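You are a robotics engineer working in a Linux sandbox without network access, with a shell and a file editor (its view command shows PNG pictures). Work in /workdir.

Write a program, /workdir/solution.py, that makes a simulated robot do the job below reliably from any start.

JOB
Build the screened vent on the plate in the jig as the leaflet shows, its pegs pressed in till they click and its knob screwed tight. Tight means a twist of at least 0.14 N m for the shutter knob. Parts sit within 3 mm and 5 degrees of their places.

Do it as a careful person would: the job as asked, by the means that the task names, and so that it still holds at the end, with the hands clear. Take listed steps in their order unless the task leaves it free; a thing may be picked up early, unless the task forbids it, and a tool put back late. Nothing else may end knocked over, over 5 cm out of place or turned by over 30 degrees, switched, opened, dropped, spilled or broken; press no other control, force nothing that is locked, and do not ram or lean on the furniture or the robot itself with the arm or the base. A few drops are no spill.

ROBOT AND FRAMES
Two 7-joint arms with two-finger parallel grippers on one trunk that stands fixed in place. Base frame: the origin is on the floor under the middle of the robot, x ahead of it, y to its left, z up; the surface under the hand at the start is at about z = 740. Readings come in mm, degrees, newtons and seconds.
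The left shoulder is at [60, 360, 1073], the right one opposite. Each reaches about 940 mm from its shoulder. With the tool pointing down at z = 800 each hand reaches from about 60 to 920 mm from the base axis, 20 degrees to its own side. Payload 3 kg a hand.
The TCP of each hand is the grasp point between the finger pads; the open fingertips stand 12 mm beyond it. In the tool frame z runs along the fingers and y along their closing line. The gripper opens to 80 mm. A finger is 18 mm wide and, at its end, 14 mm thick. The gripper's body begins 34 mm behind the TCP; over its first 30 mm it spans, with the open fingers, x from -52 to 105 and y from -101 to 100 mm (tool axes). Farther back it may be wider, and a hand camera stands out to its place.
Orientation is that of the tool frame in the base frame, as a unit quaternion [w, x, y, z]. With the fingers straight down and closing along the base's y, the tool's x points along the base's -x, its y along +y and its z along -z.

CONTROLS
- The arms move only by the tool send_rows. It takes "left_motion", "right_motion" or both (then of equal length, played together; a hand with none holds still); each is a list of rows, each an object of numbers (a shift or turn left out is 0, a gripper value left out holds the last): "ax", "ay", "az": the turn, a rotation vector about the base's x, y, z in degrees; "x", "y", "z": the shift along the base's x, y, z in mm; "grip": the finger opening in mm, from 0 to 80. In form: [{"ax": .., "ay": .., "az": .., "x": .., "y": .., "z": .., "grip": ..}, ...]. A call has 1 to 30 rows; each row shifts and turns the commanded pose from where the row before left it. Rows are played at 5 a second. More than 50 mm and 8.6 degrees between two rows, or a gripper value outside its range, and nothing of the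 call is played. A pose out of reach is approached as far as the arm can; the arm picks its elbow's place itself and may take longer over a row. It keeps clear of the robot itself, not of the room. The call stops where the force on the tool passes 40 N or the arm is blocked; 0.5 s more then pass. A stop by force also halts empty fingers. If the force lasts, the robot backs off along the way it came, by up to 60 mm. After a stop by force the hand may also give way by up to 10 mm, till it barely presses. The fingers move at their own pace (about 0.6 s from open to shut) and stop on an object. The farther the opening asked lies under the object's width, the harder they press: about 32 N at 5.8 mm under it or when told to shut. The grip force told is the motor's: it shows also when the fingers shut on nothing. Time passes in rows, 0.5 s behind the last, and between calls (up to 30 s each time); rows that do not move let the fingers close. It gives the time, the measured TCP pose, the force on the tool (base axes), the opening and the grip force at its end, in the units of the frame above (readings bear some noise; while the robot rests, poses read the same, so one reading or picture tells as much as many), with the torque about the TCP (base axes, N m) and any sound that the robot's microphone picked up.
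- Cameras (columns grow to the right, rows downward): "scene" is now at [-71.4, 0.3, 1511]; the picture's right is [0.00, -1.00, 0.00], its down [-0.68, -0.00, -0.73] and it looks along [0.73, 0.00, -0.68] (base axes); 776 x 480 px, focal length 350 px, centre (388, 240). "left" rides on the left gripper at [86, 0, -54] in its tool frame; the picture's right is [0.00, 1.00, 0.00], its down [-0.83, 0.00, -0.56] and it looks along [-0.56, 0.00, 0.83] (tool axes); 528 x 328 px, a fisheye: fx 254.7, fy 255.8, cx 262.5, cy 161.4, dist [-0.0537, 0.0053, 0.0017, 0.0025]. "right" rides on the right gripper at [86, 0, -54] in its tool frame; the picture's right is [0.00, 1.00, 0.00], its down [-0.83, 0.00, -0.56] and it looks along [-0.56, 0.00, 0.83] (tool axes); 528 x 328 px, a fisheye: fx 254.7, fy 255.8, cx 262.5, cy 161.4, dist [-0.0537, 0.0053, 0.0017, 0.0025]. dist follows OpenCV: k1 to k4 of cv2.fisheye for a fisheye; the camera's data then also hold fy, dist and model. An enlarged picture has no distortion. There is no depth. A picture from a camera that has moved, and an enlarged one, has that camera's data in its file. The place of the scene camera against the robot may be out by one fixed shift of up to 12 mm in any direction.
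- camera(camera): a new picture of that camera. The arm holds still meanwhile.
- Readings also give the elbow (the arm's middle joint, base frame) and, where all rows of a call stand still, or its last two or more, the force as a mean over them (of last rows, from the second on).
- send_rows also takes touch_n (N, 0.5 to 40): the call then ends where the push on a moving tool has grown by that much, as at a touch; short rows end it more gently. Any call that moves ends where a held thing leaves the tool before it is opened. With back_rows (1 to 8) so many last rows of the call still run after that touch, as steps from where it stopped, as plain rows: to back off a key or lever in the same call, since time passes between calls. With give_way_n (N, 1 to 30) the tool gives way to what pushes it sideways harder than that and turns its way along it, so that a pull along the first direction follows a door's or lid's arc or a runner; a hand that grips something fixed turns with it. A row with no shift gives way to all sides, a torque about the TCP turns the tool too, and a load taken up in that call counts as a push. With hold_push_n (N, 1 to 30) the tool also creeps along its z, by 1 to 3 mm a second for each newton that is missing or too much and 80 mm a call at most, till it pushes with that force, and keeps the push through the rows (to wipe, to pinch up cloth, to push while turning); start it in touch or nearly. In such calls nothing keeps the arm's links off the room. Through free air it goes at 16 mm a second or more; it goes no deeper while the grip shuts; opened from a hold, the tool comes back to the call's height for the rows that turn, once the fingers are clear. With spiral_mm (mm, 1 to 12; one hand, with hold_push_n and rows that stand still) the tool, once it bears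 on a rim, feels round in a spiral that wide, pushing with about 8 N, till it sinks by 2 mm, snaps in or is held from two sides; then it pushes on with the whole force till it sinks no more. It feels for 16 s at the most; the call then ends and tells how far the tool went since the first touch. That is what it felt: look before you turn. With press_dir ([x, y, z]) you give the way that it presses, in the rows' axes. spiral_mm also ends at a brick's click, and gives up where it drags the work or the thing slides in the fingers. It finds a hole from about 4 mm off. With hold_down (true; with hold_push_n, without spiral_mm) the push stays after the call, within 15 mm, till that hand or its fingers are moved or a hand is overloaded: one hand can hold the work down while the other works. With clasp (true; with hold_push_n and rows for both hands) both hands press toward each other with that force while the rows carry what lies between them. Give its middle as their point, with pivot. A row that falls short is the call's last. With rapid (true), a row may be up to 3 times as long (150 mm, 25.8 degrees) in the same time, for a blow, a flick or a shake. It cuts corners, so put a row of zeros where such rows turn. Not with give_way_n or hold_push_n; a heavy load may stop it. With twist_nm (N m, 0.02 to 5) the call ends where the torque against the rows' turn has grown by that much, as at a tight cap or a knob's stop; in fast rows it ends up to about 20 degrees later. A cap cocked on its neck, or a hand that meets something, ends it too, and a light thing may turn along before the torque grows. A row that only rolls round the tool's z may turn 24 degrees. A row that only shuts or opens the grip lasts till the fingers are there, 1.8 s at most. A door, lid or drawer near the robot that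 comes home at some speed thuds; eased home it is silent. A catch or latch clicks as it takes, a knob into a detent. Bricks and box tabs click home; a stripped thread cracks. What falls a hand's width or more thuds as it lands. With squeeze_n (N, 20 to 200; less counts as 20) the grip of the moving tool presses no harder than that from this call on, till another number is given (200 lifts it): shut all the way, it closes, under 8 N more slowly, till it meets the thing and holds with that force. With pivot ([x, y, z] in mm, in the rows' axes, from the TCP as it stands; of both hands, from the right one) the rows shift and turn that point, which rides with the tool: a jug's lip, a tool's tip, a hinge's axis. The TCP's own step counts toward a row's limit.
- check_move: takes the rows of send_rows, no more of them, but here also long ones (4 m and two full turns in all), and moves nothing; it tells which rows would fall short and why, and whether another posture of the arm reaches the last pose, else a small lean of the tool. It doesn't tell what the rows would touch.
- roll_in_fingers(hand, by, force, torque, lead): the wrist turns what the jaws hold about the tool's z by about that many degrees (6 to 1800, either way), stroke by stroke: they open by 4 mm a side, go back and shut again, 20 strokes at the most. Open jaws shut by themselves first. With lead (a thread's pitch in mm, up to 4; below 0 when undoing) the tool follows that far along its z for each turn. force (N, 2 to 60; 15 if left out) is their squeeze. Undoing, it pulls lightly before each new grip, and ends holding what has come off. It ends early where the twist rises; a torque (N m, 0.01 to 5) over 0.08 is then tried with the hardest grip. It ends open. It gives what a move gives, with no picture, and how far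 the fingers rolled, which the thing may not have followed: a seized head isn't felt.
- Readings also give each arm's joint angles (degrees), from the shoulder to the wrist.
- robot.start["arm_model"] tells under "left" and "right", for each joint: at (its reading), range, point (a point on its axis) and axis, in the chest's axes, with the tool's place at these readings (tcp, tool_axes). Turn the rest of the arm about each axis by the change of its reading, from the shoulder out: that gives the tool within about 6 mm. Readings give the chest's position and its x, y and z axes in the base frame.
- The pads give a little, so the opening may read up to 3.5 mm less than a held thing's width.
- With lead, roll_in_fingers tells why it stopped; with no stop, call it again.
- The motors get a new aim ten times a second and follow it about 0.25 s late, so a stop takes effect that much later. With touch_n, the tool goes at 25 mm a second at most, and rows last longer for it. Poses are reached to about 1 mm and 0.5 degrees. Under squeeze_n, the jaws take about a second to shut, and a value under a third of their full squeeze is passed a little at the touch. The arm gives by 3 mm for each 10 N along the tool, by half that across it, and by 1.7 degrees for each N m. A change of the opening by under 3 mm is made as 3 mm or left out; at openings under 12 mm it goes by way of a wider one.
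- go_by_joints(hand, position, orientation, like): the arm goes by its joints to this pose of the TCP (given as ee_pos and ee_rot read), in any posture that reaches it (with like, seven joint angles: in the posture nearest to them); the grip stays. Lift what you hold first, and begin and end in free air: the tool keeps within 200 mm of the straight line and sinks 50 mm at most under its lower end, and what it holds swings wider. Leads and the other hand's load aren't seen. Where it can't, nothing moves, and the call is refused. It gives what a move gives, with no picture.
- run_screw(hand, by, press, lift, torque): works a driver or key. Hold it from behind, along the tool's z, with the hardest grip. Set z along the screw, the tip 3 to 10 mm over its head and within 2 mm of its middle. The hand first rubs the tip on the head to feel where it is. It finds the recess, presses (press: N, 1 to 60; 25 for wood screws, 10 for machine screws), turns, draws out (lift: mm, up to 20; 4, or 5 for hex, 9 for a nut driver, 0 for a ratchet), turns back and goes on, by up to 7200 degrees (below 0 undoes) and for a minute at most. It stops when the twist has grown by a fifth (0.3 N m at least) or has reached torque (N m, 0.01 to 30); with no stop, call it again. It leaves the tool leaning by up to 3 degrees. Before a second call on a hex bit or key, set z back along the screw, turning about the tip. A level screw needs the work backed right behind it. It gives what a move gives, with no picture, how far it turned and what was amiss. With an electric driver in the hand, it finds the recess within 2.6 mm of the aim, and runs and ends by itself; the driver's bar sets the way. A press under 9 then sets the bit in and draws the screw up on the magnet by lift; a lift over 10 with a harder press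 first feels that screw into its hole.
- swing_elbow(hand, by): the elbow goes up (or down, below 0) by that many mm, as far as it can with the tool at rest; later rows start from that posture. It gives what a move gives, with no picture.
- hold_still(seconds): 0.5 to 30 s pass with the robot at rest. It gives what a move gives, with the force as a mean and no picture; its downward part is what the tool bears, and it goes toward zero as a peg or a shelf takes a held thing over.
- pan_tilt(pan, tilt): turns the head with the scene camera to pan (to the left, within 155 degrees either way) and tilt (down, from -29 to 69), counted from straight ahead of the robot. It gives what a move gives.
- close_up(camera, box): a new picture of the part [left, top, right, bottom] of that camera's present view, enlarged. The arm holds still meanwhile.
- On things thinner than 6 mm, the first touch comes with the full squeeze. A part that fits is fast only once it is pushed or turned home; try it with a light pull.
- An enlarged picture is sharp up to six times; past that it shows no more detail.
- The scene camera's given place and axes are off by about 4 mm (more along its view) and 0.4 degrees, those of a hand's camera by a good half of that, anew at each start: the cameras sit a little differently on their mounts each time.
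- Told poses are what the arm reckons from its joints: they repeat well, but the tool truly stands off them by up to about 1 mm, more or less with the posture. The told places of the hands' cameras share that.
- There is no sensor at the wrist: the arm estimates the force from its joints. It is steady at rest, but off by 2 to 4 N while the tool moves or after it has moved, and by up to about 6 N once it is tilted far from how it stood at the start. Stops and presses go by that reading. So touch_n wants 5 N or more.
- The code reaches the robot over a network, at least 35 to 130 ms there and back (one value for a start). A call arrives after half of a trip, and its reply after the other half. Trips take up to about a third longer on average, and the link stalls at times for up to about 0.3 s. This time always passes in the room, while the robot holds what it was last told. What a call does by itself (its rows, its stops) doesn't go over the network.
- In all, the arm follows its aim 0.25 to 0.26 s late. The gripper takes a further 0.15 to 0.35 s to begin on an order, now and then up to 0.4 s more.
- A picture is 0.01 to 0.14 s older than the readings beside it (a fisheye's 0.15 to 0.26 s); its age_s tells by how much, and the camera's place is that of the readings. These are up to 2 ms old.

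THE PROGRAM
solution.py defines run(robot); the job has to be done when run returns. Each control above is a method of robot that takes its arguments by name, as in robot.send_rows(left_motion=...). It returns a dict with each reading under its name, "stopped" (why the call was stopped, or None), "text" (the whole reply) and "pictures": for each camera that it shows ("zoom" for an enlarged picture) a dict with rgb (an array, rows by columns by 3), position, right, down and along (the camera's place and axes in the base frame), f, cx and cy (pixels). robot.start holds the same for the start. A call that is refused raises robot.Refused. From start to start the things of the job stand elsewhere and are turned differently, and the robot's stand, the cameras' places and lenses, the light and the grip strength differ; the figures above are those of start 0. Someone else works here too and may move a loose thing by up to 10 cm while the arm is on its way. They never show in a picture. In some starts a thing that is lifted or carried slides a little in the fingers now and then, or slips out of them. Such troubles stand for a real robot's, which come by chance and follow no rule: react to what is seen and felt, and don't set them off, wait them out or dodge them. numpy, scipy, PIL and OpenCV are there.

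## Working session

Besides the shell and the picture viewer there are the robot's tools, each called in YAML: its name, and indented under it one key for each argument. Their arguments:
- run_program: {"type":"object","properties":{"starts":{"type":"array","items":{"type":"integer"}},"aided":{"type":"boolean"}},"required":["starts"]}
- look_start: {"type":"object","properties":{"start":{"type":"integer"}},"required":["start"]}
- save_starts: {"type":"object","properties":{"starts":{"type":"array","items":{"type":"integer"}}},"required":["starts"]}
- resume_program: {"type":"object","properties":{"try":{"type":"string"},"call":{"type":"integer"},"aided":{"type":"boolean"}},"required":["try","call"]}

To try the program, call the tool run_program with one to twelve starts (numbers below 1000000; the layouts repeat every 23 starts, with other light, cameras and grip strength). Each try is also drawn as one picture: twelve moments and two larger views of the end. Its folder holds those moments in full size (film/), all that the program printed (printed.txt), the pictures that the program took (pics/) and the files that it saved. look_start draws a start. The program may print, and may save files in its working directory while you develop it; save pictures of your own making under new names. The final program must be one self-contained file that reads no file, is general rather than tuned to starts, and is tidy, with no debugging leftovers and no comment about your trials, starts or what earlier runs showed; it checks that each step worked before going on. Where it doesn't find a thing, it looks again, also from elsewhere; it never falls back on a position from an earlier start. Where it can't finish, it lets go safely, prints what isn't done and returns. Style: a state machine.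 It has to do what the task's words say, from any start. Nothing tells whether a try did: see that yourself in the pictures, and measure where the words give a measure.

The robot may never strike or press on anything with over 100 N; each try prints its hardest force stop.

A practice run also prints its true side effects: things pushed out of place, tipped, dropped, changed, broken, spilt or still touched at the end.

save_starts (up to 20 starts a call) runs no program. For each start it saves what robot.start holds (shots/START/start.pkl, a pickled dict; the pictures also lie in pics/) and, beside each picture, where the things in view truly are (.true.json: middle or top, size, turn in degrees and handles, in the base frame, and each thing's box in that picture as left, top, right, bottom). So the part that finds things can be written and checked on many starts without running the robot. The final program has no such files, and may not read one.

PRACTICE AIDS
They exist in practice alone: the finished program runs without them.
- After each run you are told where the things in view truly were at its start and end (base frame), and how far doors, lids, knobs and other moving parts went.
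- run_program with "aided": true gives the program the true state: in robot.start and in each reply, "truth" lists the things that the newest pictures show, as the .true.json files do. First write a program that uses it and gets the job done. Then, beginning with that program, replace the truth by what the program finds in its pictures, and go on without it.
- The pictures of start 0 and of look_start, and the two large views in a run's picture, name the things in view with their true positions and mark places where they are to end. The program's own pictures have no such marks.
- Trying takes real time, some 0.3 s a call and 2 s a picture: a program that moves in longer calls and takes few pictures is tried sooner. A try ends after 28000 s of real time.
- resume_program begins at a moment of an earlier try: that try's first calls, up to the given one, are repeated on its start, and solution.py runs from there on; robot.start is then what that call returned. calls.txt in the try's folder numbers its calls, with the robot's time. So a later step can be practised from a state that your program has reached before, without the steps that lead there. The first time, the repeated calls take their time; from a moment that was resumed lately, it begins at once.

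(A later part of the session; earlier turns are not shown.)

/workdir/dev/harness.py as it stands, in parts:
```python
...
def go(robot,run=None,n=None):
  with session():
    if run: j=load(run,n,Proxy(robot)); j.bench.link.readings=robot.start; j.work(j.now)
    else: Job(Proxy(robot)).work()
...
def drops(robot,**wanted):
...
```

run_program:
  starts: [300,301,302,303,304,305,306,307,308,309,310,311]
  aided: true

```text
start 300: the program ran to its end; ended at 1614 s after 764 calls; force stops 0; side effects: none; picture: runs/056_start300/film.png
truly, at the start (base frame, mm): insect screen middle [810.0, 188.0, 756.0], turned 0.0 degrees; slotted shutter middle [802.0, 299.0, 765.0], turned 171.0 degrees; rebated guide middle [744.0, -237.0, 749.0], turned -7.0 degrees; rebated guide middle [770.0, -346.0, 749.0], turned -177.0 degrees; headed peg middle [501.0, -7.0, 747.0], turned 150.0 degrees; headed peg middle [655.0, -167.0, 747.0], turned -167.0 degrees; headed peg middle [679.0, 106.0, 749.0], turned 37.0 degrees; headed peg middle [754.0, 148.0, 747.0], turned 149.0 degrees; shutter knob middle [615.0, 34.0, 758.0], turned -25.0 degrees; vent plate middle [810.0, -30.0, 760.0], turned -90.0 degrees
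truly, at the end (base frame, mm): insect screen middle [810.0, -30.0, 765.0], turned -90.0 degrees; slotted shutter middle [810.0, -30.0, 779.0], turned 91.0 degrees; rebated guide middle [770.0, -30.0, 777.0], turned 90.0 degrees; rebated guide middle [850.0, -31.0, 777.0], turned -90.0 degrees; headed peg middle [767.0, 54.0, 777.0], turned 170.0 degrees; headed peg middle [853.0, 54.0, 777.0], turned 98.0 degrees; headed peg middle [767.0, -116.0, 777.0], turned -169.0 degrees; headed peg middle [853.0, -116.0, 777.0], turned -121.0 degrees; shutter knob middle [810.0, -30.0, 797.0], turned 156.0 degrees
clearing the room round the jig: stopped in row 6 (left hand): the held thing left the tool; the commanded pose is now the measured one
The vent is built.

start 301: the program ran to its end; ended at 1420 s after 677 calls; force stops 1, the hardest at 40 N; side effects: none; picture: runs/056_start301/film.png
truly, at the start (base frame, mm): insect screen middle [810.0, 288.0, 756.0], turned 0.0 degrees; slotted shutter middle [758.0, 427.0, 761.0], turned 117.0 degrees; rebated guide middle [765.0, -151.0, 749.0], turned 13.0 degrees; rebated guide middle [853.0, -237.0, 749.0], turned 2.0 degrees; headed peg middle [558.0, -61.0, 747.0], turned 176.0 degrees; headed peg middle [659.0, -64.0, 747.0], turned -129.0 degrees; headed peg middle [697.0, 94.0, 747.0], turned -23.0 degrees; headed peg middle [625.0, 275.0, 747.0], turned 112.0 degrees; shutter knob middle [586.0, 78.0, 758.0], turned 37.0 degrees; vent plate middle [810.0, 70.0, 760.0], turned -90.0 degrees
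truly, at the end (base frame, mm): insect screen middle [810.0, 70.0, 765.0], turned -90.0 degrees; slotted shutter middle [810.0, 70.0, 779.0], turned -90.0 degrees; rebated guide middle [850.0, 69.0, 777.0], turned -90.0 degrees; rebated guide middle [770.0, 70.0, 777.0], turned 90.0 degrees; headed peg middle [767.0, 155.0, 777.0], turned -147.0 degrees; headed peg middle [853.0, -15.0, 777.0], turned -167.0 degrees; headed peg middle [853.0, 155.0, 777.0], turned 113.0 degrees; headed peg middle [767.0, -15.0, 777.0], turned -102.0 degrees; shutter knob middle [810.0, 70.0, 797.0], turned -144.0 degrees
The vent is built.

start 302: the program ran to its end; ended at 1640 s after 780 calls; force stops 0; side effects: none; picture: runs/056_start302/film.png
truly, at the start (base frame, mm): insect screen middle [810.0, 188.0, 756.0], turned 0.0 degrees; slotted shutter middle [897.0, 292.0, 753.0], turned -59.0 degrees; rebated guide middle [800.0, -225.0, 749.0], turned 0.0 degrees; rebated guide middle [742.0, -372.0, 749.0], turned 135.0 degrees; headed peg middle [801.0, 256.0, 752.0], turned -32.0 degrees; headed peg middle [587.0, -202.0, 747.0], turned -57.0 degrees; headed peg middle [574.0, 1.0, 747.0], turned -164.0 degrees; headed peg middle [655.0, 102.0, 750.0], turned 72.0 degrees; shutter knob middle [780.0, 122.0, 758.0], turned -176.0 degrees; vent plate middle [810.0, -30.0, 760.0], turned -90.0 degrees
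truly, at the end (base frame, mm): insect screen middle [810.0, -30.0, 765.0], turned -90.0 degrees; slotted shutter middle [810.0, -30.0, 779.0], turned -90.0 degrees; rebated guide middle [770.0, -30.0, 777.0], turned 90.0 degrees; rebated guide middle [850.0, -30.0, 777.0], turned -90.0 degrees; headed peg middle [767.0, 54.0, 777.0], turned -126.0 degrees; headed peg middle [853.0, -116.0, 777.0], turned -135.0 degrees; headed peg middle [853.0, 54.0, 777.0], turned 99.0 degrees; headed peg middle [767.0, -116.0, 777.0], turned -168.0 degrees; shutter knob middle [810.0, -30.0, 797.0], turned 5.0 degrees
The vent is built.

start 303: the program ran to its end; ended at 1714 s after 820 calls; force stops 0; side effects: none; picture: runs/056_start303/film.png
truly, at the start (base frame, mm): insect screen middle [810.0, 388.0, 756.0], turned 0.0 degrees; slotted shutter middle [790.0, 492.0, 765.0], turned -46.0 degrees; rebated guide middle [700.0, -37.0, 749.0], turned 8.0 degrees; rebated guide middle [800.0, -133.0, 749.0], turned 12.0 degrees; headed peg middle [662.0, 94.0, 749.0], turned -36.0 degrees; headed peg middle [667.0, 393.0, 747.0], turned -145.0 degrees; headed peg middle [751.0, 317.0, 754.0], turned 115.0 degrees; headed peg middle [625.0, 202.0, 747.0], turned -140.0 degrees; shutter knob middle [909.0, 194.0, 758.0], turned -14.0 degrees
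truly, at the end (base frame, mm): insect screen middle [809.0, 170.0, 765.0], turned -90.0 degrees; slotted shutter middle [810.0, 169.0, 779.0], turned -90.0 degrees; rebated guide middle [850.0, 170.0, 777.0], turned -90.0 degrees; rebated guide middle [770.0, 170.0, 777.0], turned 90.0 degrees; headed peg middle [767.0, 85.0, 777.0], turned 172.0 degrees; headed peg middle [853.0, 85.0, 778.0], turned -152.0 degrees; headed peg middle [853.0, 255.0, 777.0], turned 113.0 degrees; headed peg middle [767.0, 255.0, 777.0], turned -151.0 degrees; shutter knob middle [810.0, 169.0, 797.0], turned 76.0 degrees
The vent is built.

start 304: the program ran to its end; ended at 1762 s after 816 calls; force stops 0; side effects: none; picture: runs/056_start304/film.png
truly, at the start (base frame, mm): insect screen middle [810.0, 188.0, 756.0], turned 0.0 degrees; slotted shutter middle [794.0, 332.0, 760.0], turned 161.0 degrees; rebated guide middle [748.0, -208.0, 749.0], turned -10.0 degrees; rebated guide middle [860.0, -324.0, 749.0], turned -177.0 degrees; headed peg middle [758.0, 243.0, 747.0], turned 137.0 degrees; headed peg middle [700.0, 151.0, 747.0], turned -58.0 degrees; headed peg middle [634.0, -5.0, 747.0], turned 74.0 degrees; headed peg middle [709.0, -13.0, 747.0], turned -145.0 degrees; shutter knob middle [563.0, 84.0, 758.0], turned -51.0 degrees
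truly, at the end (base frame, mm): insect screen middle [810.0, -31.0, 765.0], turned -90.0 degrees; slotted shutter middle [810.0, -29.0, 779.0], turned -90.0 degrees; rebated guide middle [770.0, -30.0, 777.0], turned 90.0 degrees; rebated guide middle [850.0, -31.0, 777.0], turned -90.0 degrees; headed peg middle [767.0, 54.0, 777.0], turned 169.0 degrees; headed peg middle [853.0, 54.0, 777.0], turned 123.0 degrees; headed peg middle [767.0, -116.0, 777.0], turned -105.0 degrees; headed peg middle [853.0, -116.0, 777.0], turned -136.0 degrees; shutter knob middle [810.0, -29.0, 797.0], turned 129.0 degrees
The vent is built.

start 305: the program ran to its end; ended at 1514 s after 688 calls; force stops 0; side effects: none; picture: runs/056_start305/film.png
truly, at the start (base frame, mm): insect screen middle [810.0, 288.0, 756.0], turned 0.0 degrees; slotted shutter middle [839.0, 412.0, 764.0], turned 86.0 degrees; rebated guide middle [641.0, -137.0, 749.0], turned 172.0 degrees; rebated guide middle [728.0, -289.0, 749.0], turned -25.0 degrees; headed peg middle [730.0, 223.0, 747.0], turned 104.0 degrees; headed peg middle [631.0, 160.0, 747.0], turned -169.0 degrees; headed peg middle [627.0, -24.0, 747.0], turned -101.0 degrees; headed peg middle [562.0, 19.0, 747.0], turned -63.0 degrees; shutter knob middle [878.0, -139.0, 758.0], turned -147.0 degrees; vent plate middle [810.0, 70.0, 760.0], turned -90.0 degrees
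truly, at the end (base frame, mm): insect screen middle [810.0, 70.0, 765.0], turned -90.0 degrees; slotted shutter middle [810.0, 70.0, 779.0], turned -90.0 degrees; rebated guide middle [770.0, 70.0, 777.0], turned 90.0 degrees; rebated guide middle [850.0, 70.0, 777.0], turned -90.0 degrees; headed peg middle [853.0, -15.0, 777.0], turned 162.0 degrees; headed peg middle [767.0, 155.0, 777.0], turned -168.0 degrees; headed peg middle [767.0, -15.0, 777.0], turned -165.0 degrees; headed peg middle [853.0, 155.0, 777.0], turned 90.0 degrees; shutter knob middle [810.0, 70.0, 797.0], turned 6.0 degrees
The vent is built.

start 306: the program ran to its end; ended at 2109 s after 938 calls; force stops 1, the hardest at 40 N; side effects: none; picture: runs/056_start306/film.png
truly, at the start (base frame, mm): insect screen middle [810.0, 188.0, 756.0], turned 0.0 degrees; slotted shutter middle [789.0, 320.0, 762.0], turned -36.0 degrees; rebated guide middle [821.0, -232.0, 749.0], turned 1.0 degrees; rebated guide middle [826.0, -409.0, 749.0], turned -145.0 degrees; headed peg middle [713.0, 83.0, 752.0], turned 165.0 degrees; headed peg middle [592.0, 92.0, 747.0], turned 123.0 degrees; headed peg middle [555.0, -166.0, 747.0], turned 107.0 degrees; headed peg middle [915.0, -137.0, 747.0], turned 14.0 degrees; shutter knob middle [582.0, -42.0, 758.0], turned 150.0 degrees
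truly, at the end (base frame, mm): insect screen middle [810.0, -30.0, 765.0], turned -90.0 degrees; slotted shutter middle [810.0, -30.0, 779.0], turned -90.0 degrees; rebated guide middle [770.0, -30.0, 777.0], turned 90.0 degrees; rebated guide middle [850.0, -30.0, 777.0], turned -90.0 degrees; headed peg middle [853.0, -115.0, 777.0], turned -124.0 degrees; headed peg middle [767.0, -115.0, 777.0], turned 167.0 degrees; headed peg middle [767.0, 55.0, 777.0], turned -166.0 degrees; headed peg middle [853.0, 55.0, 777.0], turned 136.0 degrees; shutter knob middle [810.0, -30.0, 797.0], turned -30.0 degrees
clearing the room round the jig: the fingers missed the peg
clearing the room round the jig: the guide is no longer where it was
clearing the room round the jig: the peg is no longer where it was
The vent is built.

start 307: the program ran to its end; ended at 1363 s after 634 calls; force stops 0; side effects: none; picture: runs/056_start307/film.png
truly, at the start (base frame, mm): insect screen middle [810.0, 188.0, 756.0], turned 0.0 degrees; slotted shutter middle [811.0, 301.0, 765.0], turned -49.0 degrees; rebated guide middle [773.0, -218.0, 749.0], turned -4.0 degrees; rebated guide middle [898.0, -301.0, 749.0], turned -8.0 degrees; headed peg middle [669.0, 262.0, 747.0], turned 128.0 degrees; headed peg middle [627.0, -269.0, 747.0], turned 77.0 degrees; headed peg middle [755.0, 117.0, 747.0], turned 110.0 degrees; headed peg middle [558.0, 59.0, 747.0], turned -69.0 degrees; shutter knob middle [845.0, -390.0, 758.0], turned -51.0 degrees; vent plate middle [810.0, -30.0, 760.0], turned -90.0 degrees
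truly, at the end (base frame, mm): insect screen middle [811.0, -30.0, 765.0], turned -90.0 degrees; slotted shutter middle [811.0, -30.0, 779.0], turned -90.0 degrees; rebated guide middle [850.0, -30.0, 777.0], turned -90.0 degrees; rebated guide middle [770.0, -30.0, 777.0], turned 90.0 degrees; headed peg middle [853.0, 55.0, 777.0], turned 98.0 degrees; headed peg middle [767.0, 55.0, 777.0], turned -164.0 degrees; headed peg middle [853.0, -115.0, 777.0], turned -163.0 degrees; headed peg middle [767.0, -115.0, 777.0], turned -123.0 degrees; shutter knob middle [811.0, -30.0, 797.0], turned -5.0 degrees
The vent is built.

start 308: the program ran to its end; ended at 1562 s after 732 calls; force stops 0; side effects: none; picture: runs/056_start308/film.png
truly, at the start (base frame, mm): insect screen middle [810.0, 138.0, 756.0], turned 0.0 degrees; slotted shutter middle [775.0, 230.0, 765.0], turned -33.0 degrees; rebated guide middle [834.0, -249.0, 749.0], turned 2.0 degrees; rebated guide middle [697.0, -378.0, 749.0], turned -26.0 degrees; headed peg middle [620.0, -160.0, 747.0], turned -160.0 degrees; headed peg middle [740.0, 73.0, 747.0], turned -57.0 degrees; headed peg middle [653.0, -255.0, 747.0], turned 143.0 degrees; headed peg middle [577.0, 31.0, 747.0], turned 170.0 degrees; shutter knob middle [569.0, -57.0, 758.0], turned 170.0 degrees; vent plate middle [810.0, -80.0, 760.0], turned -90.0 degrees
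truly, at the end (base frame, mm): insect screen middle [810.0, -80.0, 765.0], turned 90.0 degrees; slotted shutter middle [810.0, -80.0, 779.0], turned -90.0 degrees; rebated guide middle [770.0, -80.0, 777.0], turned 90.0 degrees; rebated guide middle [850.0, -80.0, 777.0], turned -90.0 degrees; headed peg middle [767.0, 5.0, 777.0], turned 179.0 degrees; headed peg middle [853.0, 5.0, 777.0], turned 134.0 degrees; headed peg middle [853.0, -165.0, 778.0], turned -119.0 degrees; headed peg middle [767.0, -165.0, 777.0], turned -108.0 degrees; shutter knob middle [810.0, -80.0, 797.0], turned -55.0 degrees
clearing the room round the jig: the peg is no longer where it was
The vent is built.

start 309: the program ran to its end; ended at 1263 s after 581 calls; force stops 0; side effects: none; picture: runs/056_start309/film.png
truly, at the start (base frame, mm): insect screen middle [810.0, 288.0, 756.0], turned 0.0 degrees; slotted shutter middle [699.0, 371.0, 751.0], turned -93.0 degrees; rebated guide middle [850.0, -137.0, 749.0], turned 178.0 degrees; rebated guide middle [814.0, -230.0, 749.0], turned -14.0 degrees; headed peg middle [579.0, 90.0, 747.0], turned 73.0 degrees; headed peg middle [566.0, 164.0, 747.0], turned -174.0 degrees; headed peg middle [619.0, -160.0, 747.0], turned 146.0 degrees; headed peg middle [654.0, -50.0, 747.0], turned 18.0 degrees; shutter knob middle [613.0, 3.0, 758.0], turned -69.0 degrees
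truly, at the end (base frame, mm): insect screen middle [810.0, 69.0, 765.0], turned -90.0 degrees; slotted shutter middle [810.0, 69.0, 779.0], turned -90.0 degrees; rebated guide middle [770.0, 70.0, 777.0], turned 90.0 degrees; rebated guide middle [850.0, 70.0, 777.0], turned -90.0 degrees; headed peg middle [853.0, -15.0, 777.0], turned -107.0 degrees; headed peg middle [853.0, 155.0, 777.0], turned 113.0 degrees; headed peg middle [767.0, -15.0, 777.0], turned -120.0 degrees; headed peg middle [767.0, 155.0, 777.0], turned 161.0 degrees; shutter knob middle [810.0, 69.0, 797.0], turned 111.0 degrees
The vent is built.

start 310: the program ran to its end; ended at 1418 s after 656 calls; force stops 0; side effects: none; picture: runs/056_start310/film.png
truly, at the start (base frame, mm): insect screen middle [810.0, 138.0, 756.0], turned 0.0 degrees; slotted shutter middle [744.0, 275.0, 754.0], turned -147.0 degrees; rebated guide middle [795.0, -275.0, 749.0], turned -13.0 degrees; rebated guide middle [882.0, -407.0, 749.0], turned -166.0 degrees; headed peg middle [595.0, -139.0, 747.0], turned 133.0 degrees; headed peg middle [707.0, -18.0, 747.0], turned 147.0 degrees; headed peg middle [685.0, 148.0, 747.0], turned 132.0 degrees; headed peg middle [709.0, -86.0, 747.0], turned -14.0 degrees; shutter knob middle [591.0, -213.0, 758.0], turned -135.0 degrees
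truly, at the end (base frame, mm): insect screen middle [810.0, -81.0, 765.0], turned 90.0 degrees; slotted shutter middle [809.0, -81.0, 779.0], turned -90.0 degrees; rebated guide middle [770.0, -80.0, 777.0], turned 90.0 degrees; rebated guide middle [850.0, -80.0, 777.0], turned -90.0 degrees; headed peg middle [853.0, -165.0, 778.0], turned -109.0 degrees; headed peg middle [767.0, -165.0, 777.0], turned -109.0 degrees; headed peg middle [767.0, 5.0, 777.0], turned 178.0 degrees; headed peg middle [853.0, 5.0, 777.0], turned 133.0 degrees; shutter knob middle [809.0, -81.0, 797.0], turned -136.0 degrees
The vent is built.

start 311: the program ran to its end; ended at 1599 s after 740 calls; force stops 0; side effects: none; picture: runs/056_start311/film.png
truly, at the start (base frame, mm): insect screen middle [810.0, 188.0, 756.0], turned 0.0 degrees; slotted shutter middle [833.0, 337.0, 761.0], turned 65.0 degrees; rebated guide middle [784.0, -210.0, 749.0], turned 179.0 degrees; rebated guide middle [886.0, -399.0, 749.0], turned -90.0 degrees; headed peg middle [698.0, -48.0, 747.0], turned 18.0 degrees; headed peg middle [751.0, 122.0, 747.0], turned 106.0 degrees; headed peg middle [553.0, -101.0, 747.0], turned 118.0 degrees; headed peg middle [652.0, -133.0, 747.0], turned 88.0 degrees; shutter knob middle [663.0, 161.0, 758.0], turned -85.0 degrees; vent plate middle [810.0, -30.0, 760.0], turned -90.0 degrees
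truly, at the end (base frame, mm): insect screen middle [810.0, -30.0, 765.0], turned -90.0 degrees; slotted shutter middle [811.0, -30.0, 779.0], turned -90.0 degrees; rebated guide middle [850.0, -30.0, 777.0], turned -90.0 degrees; rebated guide middle [770.0, -30.0, 777.0], turned 90.0 degrees; headed peg middle [767.0, -115.0, 777.0], turned -133.0 degrees; headed peg middle [853.0, -115.0, 778.0], turned -165.0 degrees; headed peg middle [767.0, 55.0, 778.0], turned -166.0 degrees; headed peg middle [853.0, 55.0, 777.0], turned 121.0 degrees; shutter knob middle [811.0, -30.0, 797.0], turned 96.0 degrees
the screen: stopped in row 4 (left hand): the held thing left the tool; the commanded pose is now the measured one
The vent is built.
```

```bash
cd /workdir && cat dev/knobstat.py | head -30 && python dev/knobstat.py 056 2>&1 | cut -c1-230 | tail -30; for s in $(seq 300 311); do echo -n "$s snaps: $(grep -c "pressed.*snap" runs/056_start$s/log.txt) presses: $(grep -c "pressed \[" runs/056_start$s/log.txt) crack: $(grep -c crack runs/056_start$s/log.txt) thud: $(grep -c thud runs/056_start$s/log.txt)"; echo; done
```

```text
import pickle,numpy as np,glob,re,os,sys
for d in sorted(glob.glob('/workdir/runs/%s*'%sys.argv[1])):
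    if not os.path.exists(d+'/log.txt'): continue
    L=open(d+'/log.txt').read().split('\n'); st=None; last=None; H=[]; out=[]; pg=[]; S=[]
    for l in L:
        if 'STATE' in l or 'TROUBLE' in l:
            if st=='PEGS' and H: pg.append(len(H))
            if st=='KNOB' and H and last:
                try:
                    p=pickle.load(open(d+'/v/%04d.pkl'%last,'rb')); T={t['name']:np.array(t['centre']) for t in p['truth']}
                    el=np.degrees(np.arcsin(p['tool'][2,0])); az=np.degrees(np.arctan2(p['tool'][1,0],p['tool'][0,0]))
                    out.append('lean%.0f az%.0f %s n%d'%(el,az,(T['shutter knob']-T['slotted shutter'])[:2].astype(int),len(H)))
                except Exception as e: pass
            H=[];last=None
            if 'STATE' in l: st=l.split()[-1]
        if ' lack ' in l: last=int(l.split()[0])
        if ' height ' in l: H.append(l.split()[-1])
        m=re.search(r' stroke (-?\d+) (\d+)',l)
        if m and int(m.group(1))<=0: S.append(m.group(2))
    print(d[14:],' | '.join(out),'pegs',pg,'confirm',S)
056_start300 lean30 az-0 [0 0] n1 pegs [2, 1, 1, 1] confirm ['1', '1']
056_start301 lean30 az-0 [-1  0] n1 pegs [1, 1, 1, 1] confirm ['6', '5']
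056_start302 lean30 az0 [1 0] n1 pegs [2, 1, 1, 1] confirm ['19', '1']
056_start303 lean30 az-90 [-1 -1] n1 pegs [1, 1, 1, 1] confirm ['5', '2']
056_start304 lean30 az0 [-1  0] n1 pegs [1, 2, 3, 1] confirm ['1', '2', '3', '7']
056_start305 lean30 az-0 [0 1] n1 pegs [1, 1, 1, 1] confirm ['1', '1']
056_start306 lean30 az0 [-1  0] n1 pegs [2, 1, 1, 1] confirm ['5', '6']
056_start307 lean31 az-30 [ 0 -1] n1 pegs [1, 1, 1, 1] confirm ['1', '1']
056_start308 lean30 az-45 [0 0] n1 pegs [1, 1, 1, 1] confirm ['8', '7']
056_start309 lean30 az-0 [-1  0] n1 pegs [1, 1, 1, 1] confirm ['0', '1']
056_start310 lean30 az-15 [-1  0] n1 pegs [3, 1, 2, 1] confirm ['1', '1']
056_start311 lean30 az-0 [ 0 -1] n1 pegs [1, 2, 2, 1] confirm ['1', '1']
300 snaps: 4 presses: 4 crack: 0 thud: 0
301 snaps: 4 presses: 4 crack: 0 thud: 0
302 snaps: 4 presses: 5 crack: 0 thud: 0
303 snaps: 4 presses: 4 crack: 0 thud: 0
304 snaps: 4 presses: 7 crack: 0 thud: 0
305 snaps: 4 presses: 5 crack: 0 thud: 0
306 snaps: 4 presses: 4 crack: 0 thud: 0
307 snaps: 4 presses: 4 crack: 0 thud: 0
308 snaps: 4 presses: 4 crack: 0 thud: 0
309 snaps: 4 presses: 4 crack: 0 thud: 0
310 snaps: 4 presses: 4 crack: 0 thud: 0
311 snaps: 4 presses: 4 crack: 0 thud: 0
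```

```bash
cd /workdir && for s in 300 302 304 309; do echo == $s; grep -E "twist_nm|stroke " runs/056_start$s/log.txt | tail -8 | sed -E 's/send_rows //; s/the commanded pose is now the measured one//' | cut -c1-250; done; echo; grep -E "pressed \[|holds" runs/056_start304/log.txt | cut -c1-200 | sed -n 8,40p
```

```text
== 300
 698    > right 16 {'twist_nm': 0.9} [811.7, -33.5, 810.4] F [-0.9, -1.6, 2.2] T [-0.11, 0.12, 0.66] gap 30.1 
 698  stroke 133 100 [810.0, -32.0, 797.0] yaw154.0 tilt1 [778.0, 816.0] [810.0, -32.0, 779.0] yaw89.0 tilt1 [768.0, 791.0]
 703    > right 8 {'twist_nm': 0.9} [811.0, -32.5, 810.0] F [0.4, -1.7, 3.2] T [0.04, 0.18, 0.29] gap 29.8 
 703  stroke 33 38 [810.0, -33.0, 797.0] yaw154.0 tilt1 [778.0, 816.0] [810.0, -33.0, 779.0] yaw89.0 tilt1 [768.0, 791.0]
 708    > right 28 {'twist_nm': 0.3} [809.7, -31.9, 810.2] F [2.6, -1.5, 1.6] T [0.17, 0.27, 0.09] gap 29.8 stopped in row 4 (right hand): the torque grew by the amount asked; 
 708  stroke -5 1 [810.0, -33.0, 797.0] yaw155.0 tilt0 [778.0, 815.0] [810.0, -33.0, 779.0] yaw90.0 tilt0 [768.0, 790.0]
 712    > right 28 {'twist_nm': 0.3} [809.9, -32.0, 810.4] F [0.9, -1.8, 2.6] T [0.18, 0.29, 0.0] gap 29.8 stopped in row 4 (right hand): the torque grew by the amount asked; 
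 712  stroke -6 1 [810.0, -33.0, 797.0] yaw156.0 tilt0 [778.0, 815.0] [810.0, -33.0, 779.0] yaw91.0 tilt0 [768.0, 790.0]
== 302
 730    > right 16 {'twist_nm': 0.9} [811.7, -30.7, 810.8] F [-3.7, -1.3, 0.5] T [0.0, -0.1, 0.04] gap 30.0 
 730  stroke 131 100 [810.0, -30.0, 797.0] yaw3.0 tilt1 [778.0, 816.0] [810.0, -30.0, 779.0] yaw-91.0 tilt1 [768.0, 791.0]
 735    > right 7 {'twist_nm': 0.9} [810.5, -30.5, 810.4] F [-1.8, 0.2, 1.6] T [-0.1, -0.11, -0.02] gap 30.0 
 735  stroke 31 36 [810.0, -31.0, 797.0] yaw3.0 tilt0 [778.0, 815.0] [810.0, -31.0, 779.0] yaw-91.0 tilt0 [768.0, 791.0]
 739    > right 28 {'twist_nm': 0.3} [809.3, -31.9, 809.9] F [-1.9, 1.7, 1.1] T [-0.12, -0.17, -0.1] gap 30.0 stopped in row 12 (right hand): the torque grew by the amount asked; 
 739  stroke -5 19 [810.0, -30.0, 797.0] yaw4.0 tilt0 [778.0, 815.0] [810.0, -30.0, 779.0] yaw-91.0 tilt0 [768.0, 790.0]
 743    > right 28 {'twist_nm': 0.3} [810.1, -31.6, 810.9] F [-1.4, 0.9, 0.4] T [-0.12, -0.09, -0.23] gap 30.0 stopped in row 4 (right hand): the torque grew by the amount asked; 
 743  stroke -24 1 [810.0, -30.0, 797.0] yaw5.0 tilt0 [778.0, 815.0] [810.0, -30.0, 779.0] yaw-90.0 tilt0 [768.0, 790.0]
== 304
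 704    > right 28 {'twist_nm': 0.3} [809.0, -31.1, 811.3] F [0.2, -0.8, -0.6] T [-0.05, -0.08, -0.15] gap 29.6 stopped in row 4 (right hand): the torque grew by the amount asked; 
 704  stroke -4 1 [810.0, -28.0, 797.0] yaw129.0 tilt0 [778.0, 815.0] [810.0, -28.0, 779.0] yaw-90.0 tilt0 [768.0, 790.0]
 708    > right 28 {'twist_nm': 0.3} [809.3, -31.2, 810.5] F [-0.6, 0.1, -1.3] T [-0.14, -0.28, -0.09] gap 29.6 stopped in row 4 (right hand): the torque grew by the amount asked; 
 708  stroke -6 2 [810.0, -28.0, 797.0] yaw129.0 tilt0 [778.0, 815.0] [810.0, -28.0, 779.0] yaw-90.0 tilt0 [768.0, 790.0]
 761    > right 28 {'twist_nm': 0.3} [810.0, -30.2, 810.5] F [-1.2, -0.9, 0.5] T [-0.07, -0.31, -0.15] gap 29.6 stopped in row 4 (right hand): the torque grew by the amount asked; 
 761  stroke -8 3 [810.0, -29.0, 797.0] yaw128.0 tilt0 [778.0, 815.0] [810.0, -30.0, 779.0] yaw-90.0 tilt0 [768.0, 790.0]
 765    > right 28 {'twist_nm': 0.3} [809.4, -29.3, 810.5] F [0.1, -1.4, 0.9] T [-0.08, -0.08, -0.15] gap 30.0 stopped in row 6 (right hand): the torque grew by the amount asked; 
 765  stroke -11 7 [810.0, -29.0, 797.0] yaw129.0 tilt0 [778.0, 815.0] [810.0, -29.0, 779.0] yaw-90.0 tilt0 [768.0, 790.0]
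== 309
 527    > left 16 {'twist_nm': 0.9} [810.8, 66.1, 811.2] F [-1.4, -1.3, 0.4] T [0.06, -0.12, 0.38] gap 30.0 
 527  stroke 132 100 [810.0, 68.0, 797.0] yaw110.0 tilt0 [778.0, 815.0] [810.0, 68.0, 779.0] yaw-91.0 tilt0 [768.0, 791.0]
 532    > left 8 {'twist_nm': 0.9} [811.0, 68.5, 810.4] F [0.3, -1.0, 0.1] T [-0.16, -0.13, 0.18] gap 29.8 
 532  stroke 33 37 [810.0, 69.0, 797.0] yaw110.0 tilt0 [778.0, 815.0] [810.0, 69.0, 779.0] yaw-91.0 tilt0 [768.0, 790.0]
 537    > left 28 {'twist_nm': 0.3} [810.7, 69.2, 810.2] F [0.3, -1.4, 0.0] T [0.02, -0.03, 0.08] gap 29.8 stopped in row 3 (left hand): the torque grew by the amount asked; 
 537  stroke -4 0 [810.0, 69.0, 797.0] yaw111.0 tilt0 [778.0, 815.0] [810.0, 69.0, 779.0] yaw-90.0 tilt0 [768.0, 790.0]
 541    > left 28 {'twist_nm': 0.3} [810.8, 69.2, 810.1] F [-0.8, -2.1, 1.5] T [0.07, -0.21, 0.06] gap 29.8 stopped in row 4 (left hand): the torque grew by the amount asked; 
 541  stroke -5 1 [810.0, 69.0, 797.0] yaw111.0 tilt0 [778.0, 815.0] [810.0, 69.0, 779.0] yaw-90.0 tilt0 [768.0, 790.0]

 346  holds Fit 0.64/0.67 <853.2 -115.2 808.9 y-0.0 z[0.0, -0.0, 1.0]> [ 0.4  0.2 17.1] plate [-0.5  0.2 -0.2] [854.0, -115.0, 794.0] yaw-136.0 tilt1 [772.0, 815.0]
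 350  pressed [ 857.6 -114.   812.4] {'snap'}
 356  holds Fit 0.73/0.76 <853.1 -115.6 790.9 y0.0 z[-0.0, 0.0, 1.0]> [0.3 0.1 0.4] plate [-0.4 -0.1 -0.8] [853.0, -115.0, 777.0] yaw-136.0 tilt0 [756.0, 798.0]
 387  holds Fit 0.49/0.53 <853.0 53.9 804.3 y0.0 z[0.0, -0.0, 1.0]> [ 0.5  2.2 14.6] plate [-0.6  1.9 -2.3] [853.0, 55.0, 792.0] yaw123.0 tilt1 [771.0, 813.0]
 391  pressed [855.5  52.9 812.7] {'snap'}
 397  holds Fit 0.77/0.81 <852.4 55.1 789.2 y0.0 z[0.0, 0.0, 1.0]> [0.1 0.4 0.7] plate [-0.7  1.5 -2.1] [853.0, 55.0, 777.0] yaw123.0 tilt0 [756.0, 799.0]
 450  holds Fit 0.41/0.41 <768.9 -111.1 810.2 y0.0 z[0.0, 0.0, 1.0]> [ 2.3  4.1 19.3] plate [-0.7  0.8 -1.1] [769.0, -113.0, 796.0] yaw-108.0 tilt8 [774.0, 819.0]
 454  pressed [ 772.4 -115.1  825.7] set()
 460  holds Fit 0.53/0.53 <769.5 -112.3 806.8 y0.0 z[0.0, 0.0, 1.0]> [ 2.7  2.8 14.6] plate [-0.3  0.7  0.2] [769.0, -114.0, 792.0] yaw-105.0 tilt8 [769.0, 814.0]
 464  pressed [ 771.2 -115.4  823.7] set()
 470  holds Fit 0.67/0.69 <767.0 -115.1 804.6 y0.0 z[-0.0, 0.0, 1.0]> [ 0.3  0.4 12. ] plate [0.2 0.4 0.6] [767.0, -115.0, 790.0] yaw-105.0 tilt1 [769.0, 811.0]
 474  pressed [ 769.2 -115.4  811.2] {'snap'}
 480  holds Fit 0.68/0.75 <766.9 -115.1 791.0 y0.0 z[0.0, -0.0, 1.0]> [0.1 0.2 1.2] plate [-0.3  0.7  0.3] [767.0, -115.0, 777.0] yaw-105.0 tilt0 [756.0, 799.0]
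 526  holds Fit 0.63/0.65 <767.8 54.7 808.5 y0.0 z[0.0, 0.0, 1.0]> [ 1.4  0.2 18.9] plate [ 0.1  1.  -2.4] [768.0, 55.0, 795.0] yaw170.0 tilt3 [773.0, 817.0]
 530  pressed [768.3  53.3 820.4] set()
 536  holds Fit 0.72/0.75 <766.0 55.2 800.8 y-0.0 z[-0.0, 0.0, 1.0]> [ 0.2  0.3 10.4] plate [-0.   1.1 -1.6] [767.0, 55.0, 787.0] yaw169.0 tilt1 [766.0, 809.0]
 540  pressed [768.1  52.6 810.1] {'snap'}
 546  holds Fit 0.76/0.80 <766.3 55.6 791.7 y0.0 z[0.0, 0.0, 1.0]> [0.  0.2 1.4] plate [-0.7  1.2 -1.7] [767.0, 55.0, 777.0] yaw169.0 tilt0 [756.0, 799.0]
 552  holds Fit 0.61/0.64 <807.3 -31.5 768.2 y-89.6 z[0.0, 0.0, 1.0]> [3.2 0.8 1. ] plate [ 0.4  0.1 -0.8] [811.0, -30.0, 779.0] yaw-90.0 tilt0 [768.0, 790.0]
 578  holds Fit 0.53/0.59 <806.7 -31.6 767.7 y-89.6 z[0.0, 0.0, 1.0]> [3.5 0.7 0.2] plate [ 0.1 -0.1 -0.5] [810.0, -30.0, 779.0] yaw-90.0 tilt0 [768.0, 790.0]
 582  holds Fit 0.79/0.81 <809.8 -30.1 783.8 y0.0 z[-0.0, -0.0, 1.0]> [0.1 1.4 5.7] plate [-0.1  0.   0.1] [810.0, -30.0, 803.0] yaw129.0 tilt0 [784.0, 821.0]
 716  holds Fit 0.55/0.63 <809.6 -28.7 768.1 y-89.4 z[-0.0, 0.0, 1.0]> [0.7 2.4 0.4] plate [-0.3 -0.1  0.5] [810.0, -28.0, 779.0] yaw-90.0 tilt0 [768.0, 790.0]
 731  holds Fit 0.58/0.64 <810.2 -29.8 767.8 y-89.6 z[-0.0, 0.0, 1.0]> [0.8 1.  0.8] plate [-0.3  0.1  0.6] [811.0, -29.0, 779.0] yaw-90.0 tilt0 [768.0, 790.0]
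 735  holds Fit 0.77/0.82 <852.5 -115.4 791.5 y0.0 z[0.0, -0.0, 1.0]> [0.2 0.2 0.6] plate [-0.4  0.1  0.1] [853.0, -116.0, 777.0] yaw-136.0 tilt0 [756.0, 799.0]
 741  holds Fit 0.66/0.70 <852.9 53.5 785.8 y0.0 z[-0.0, -0.0, 1.0]> [0.5 2.1 4.2] plate [-0.7  1.5 -2. ] [853.0, 54.0, 777.0] yaw123.0 tilt0 [756.0, 799.0]
 745  holds Fit 0.84/0.89 <852.7 54.4 789.8 y0.0 z[0.0, 0.0, 1.0]> [0.1 0.3 1.1] plate [-0.2  0.6 -1.1] [853.0, 54.0, 777.0] yaw123.0 tilt0 [756.0, 799.0]
 750  holds Fit 0.56/0.62 <810.0 -30.0 767.9 y-89.6 z[-0.0, 0.0, 1.0]> [0.7 1.  0.9] plate [-0.4 -0.2  0.8] [811.0, -29.0, 779.0] yaw-90.0 tilt0 [768.0, 790.0]
 754  holds Fit 0.84/0.86 <810.1 -29.3 778.2 y-0.0 z[-0.0, 0.0, 1.0]> [0.7 2.1 1.2] plate [-0.5 -1.6  1.4] [811.0, -29.0, 797.0] yaw129.0 tilt0 [778.0, 815.0]
 772  holds Fit 0.48/0.60 <809.6 -30.2 767.9 y-89.9 z[-0.0, 0.0, 1.0]> [0.4 1.1 0.4] plate [-0.2 -0.4  0.3] [810.0, -29.0, 779.0] yaw-90.0 tilt0 [768.0, 790.0]
 786  holds Fit 0.44/0.53 <809.4 -29.9 767.8 y-89.7 z[-0.0, 0.0, 1.0]> [0.3 1.  0.9] plate [-0.3 -0.1  0.7] [810.0, -29.0, 779.0] yaw-90.0 tilt0 [768.0, 790.0]
 790  holds Fit 0.77/0.83 <852.5 -115.6 791.8 y0.0 z[0.0, -0.0, 1.0]> [0.2 0.1 0.5] plate [-0.5 -0.   0.2] [853.0, -116.0, 777.0] yaw-136.0 tilt0 [756.0, 799.0]
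 795  holds Fit 0.80/0.85 <852.5 54.7 790.7 y0.0 z[-0.0, 0.0, 1.0]> [0.1 0.3 1. ] plate [-0.2  0.8 -0.3] [853.0, 54.0, 777.0] yaw123.0 tilt0 [756.0, 799.0]
 800  holds Fit 0.56/0.59 <766.8 -114.2 788.6 y0.0 z[0.0, 0.0, 1.0]> [0.4 1.3 1.5] plate [ 0.   0.4 -1.9] [767.0, -116.0, 777.0] yaw-105.0 tilt0 [756.0, 799.0]
```

```bash
cd /workdir && cat > solution.py <<'EOF'
import sys; sys.path.insert(0,'/workdir/dev')
from harness import *
def run(robot):
    drops(robot,peg=(0.14,2),knob=(0.25,1),guide=(0.25,1),shutter=(0.3,1),screen=(0.3,1)); go(robot)
EOF
```

```text
(no output)
```

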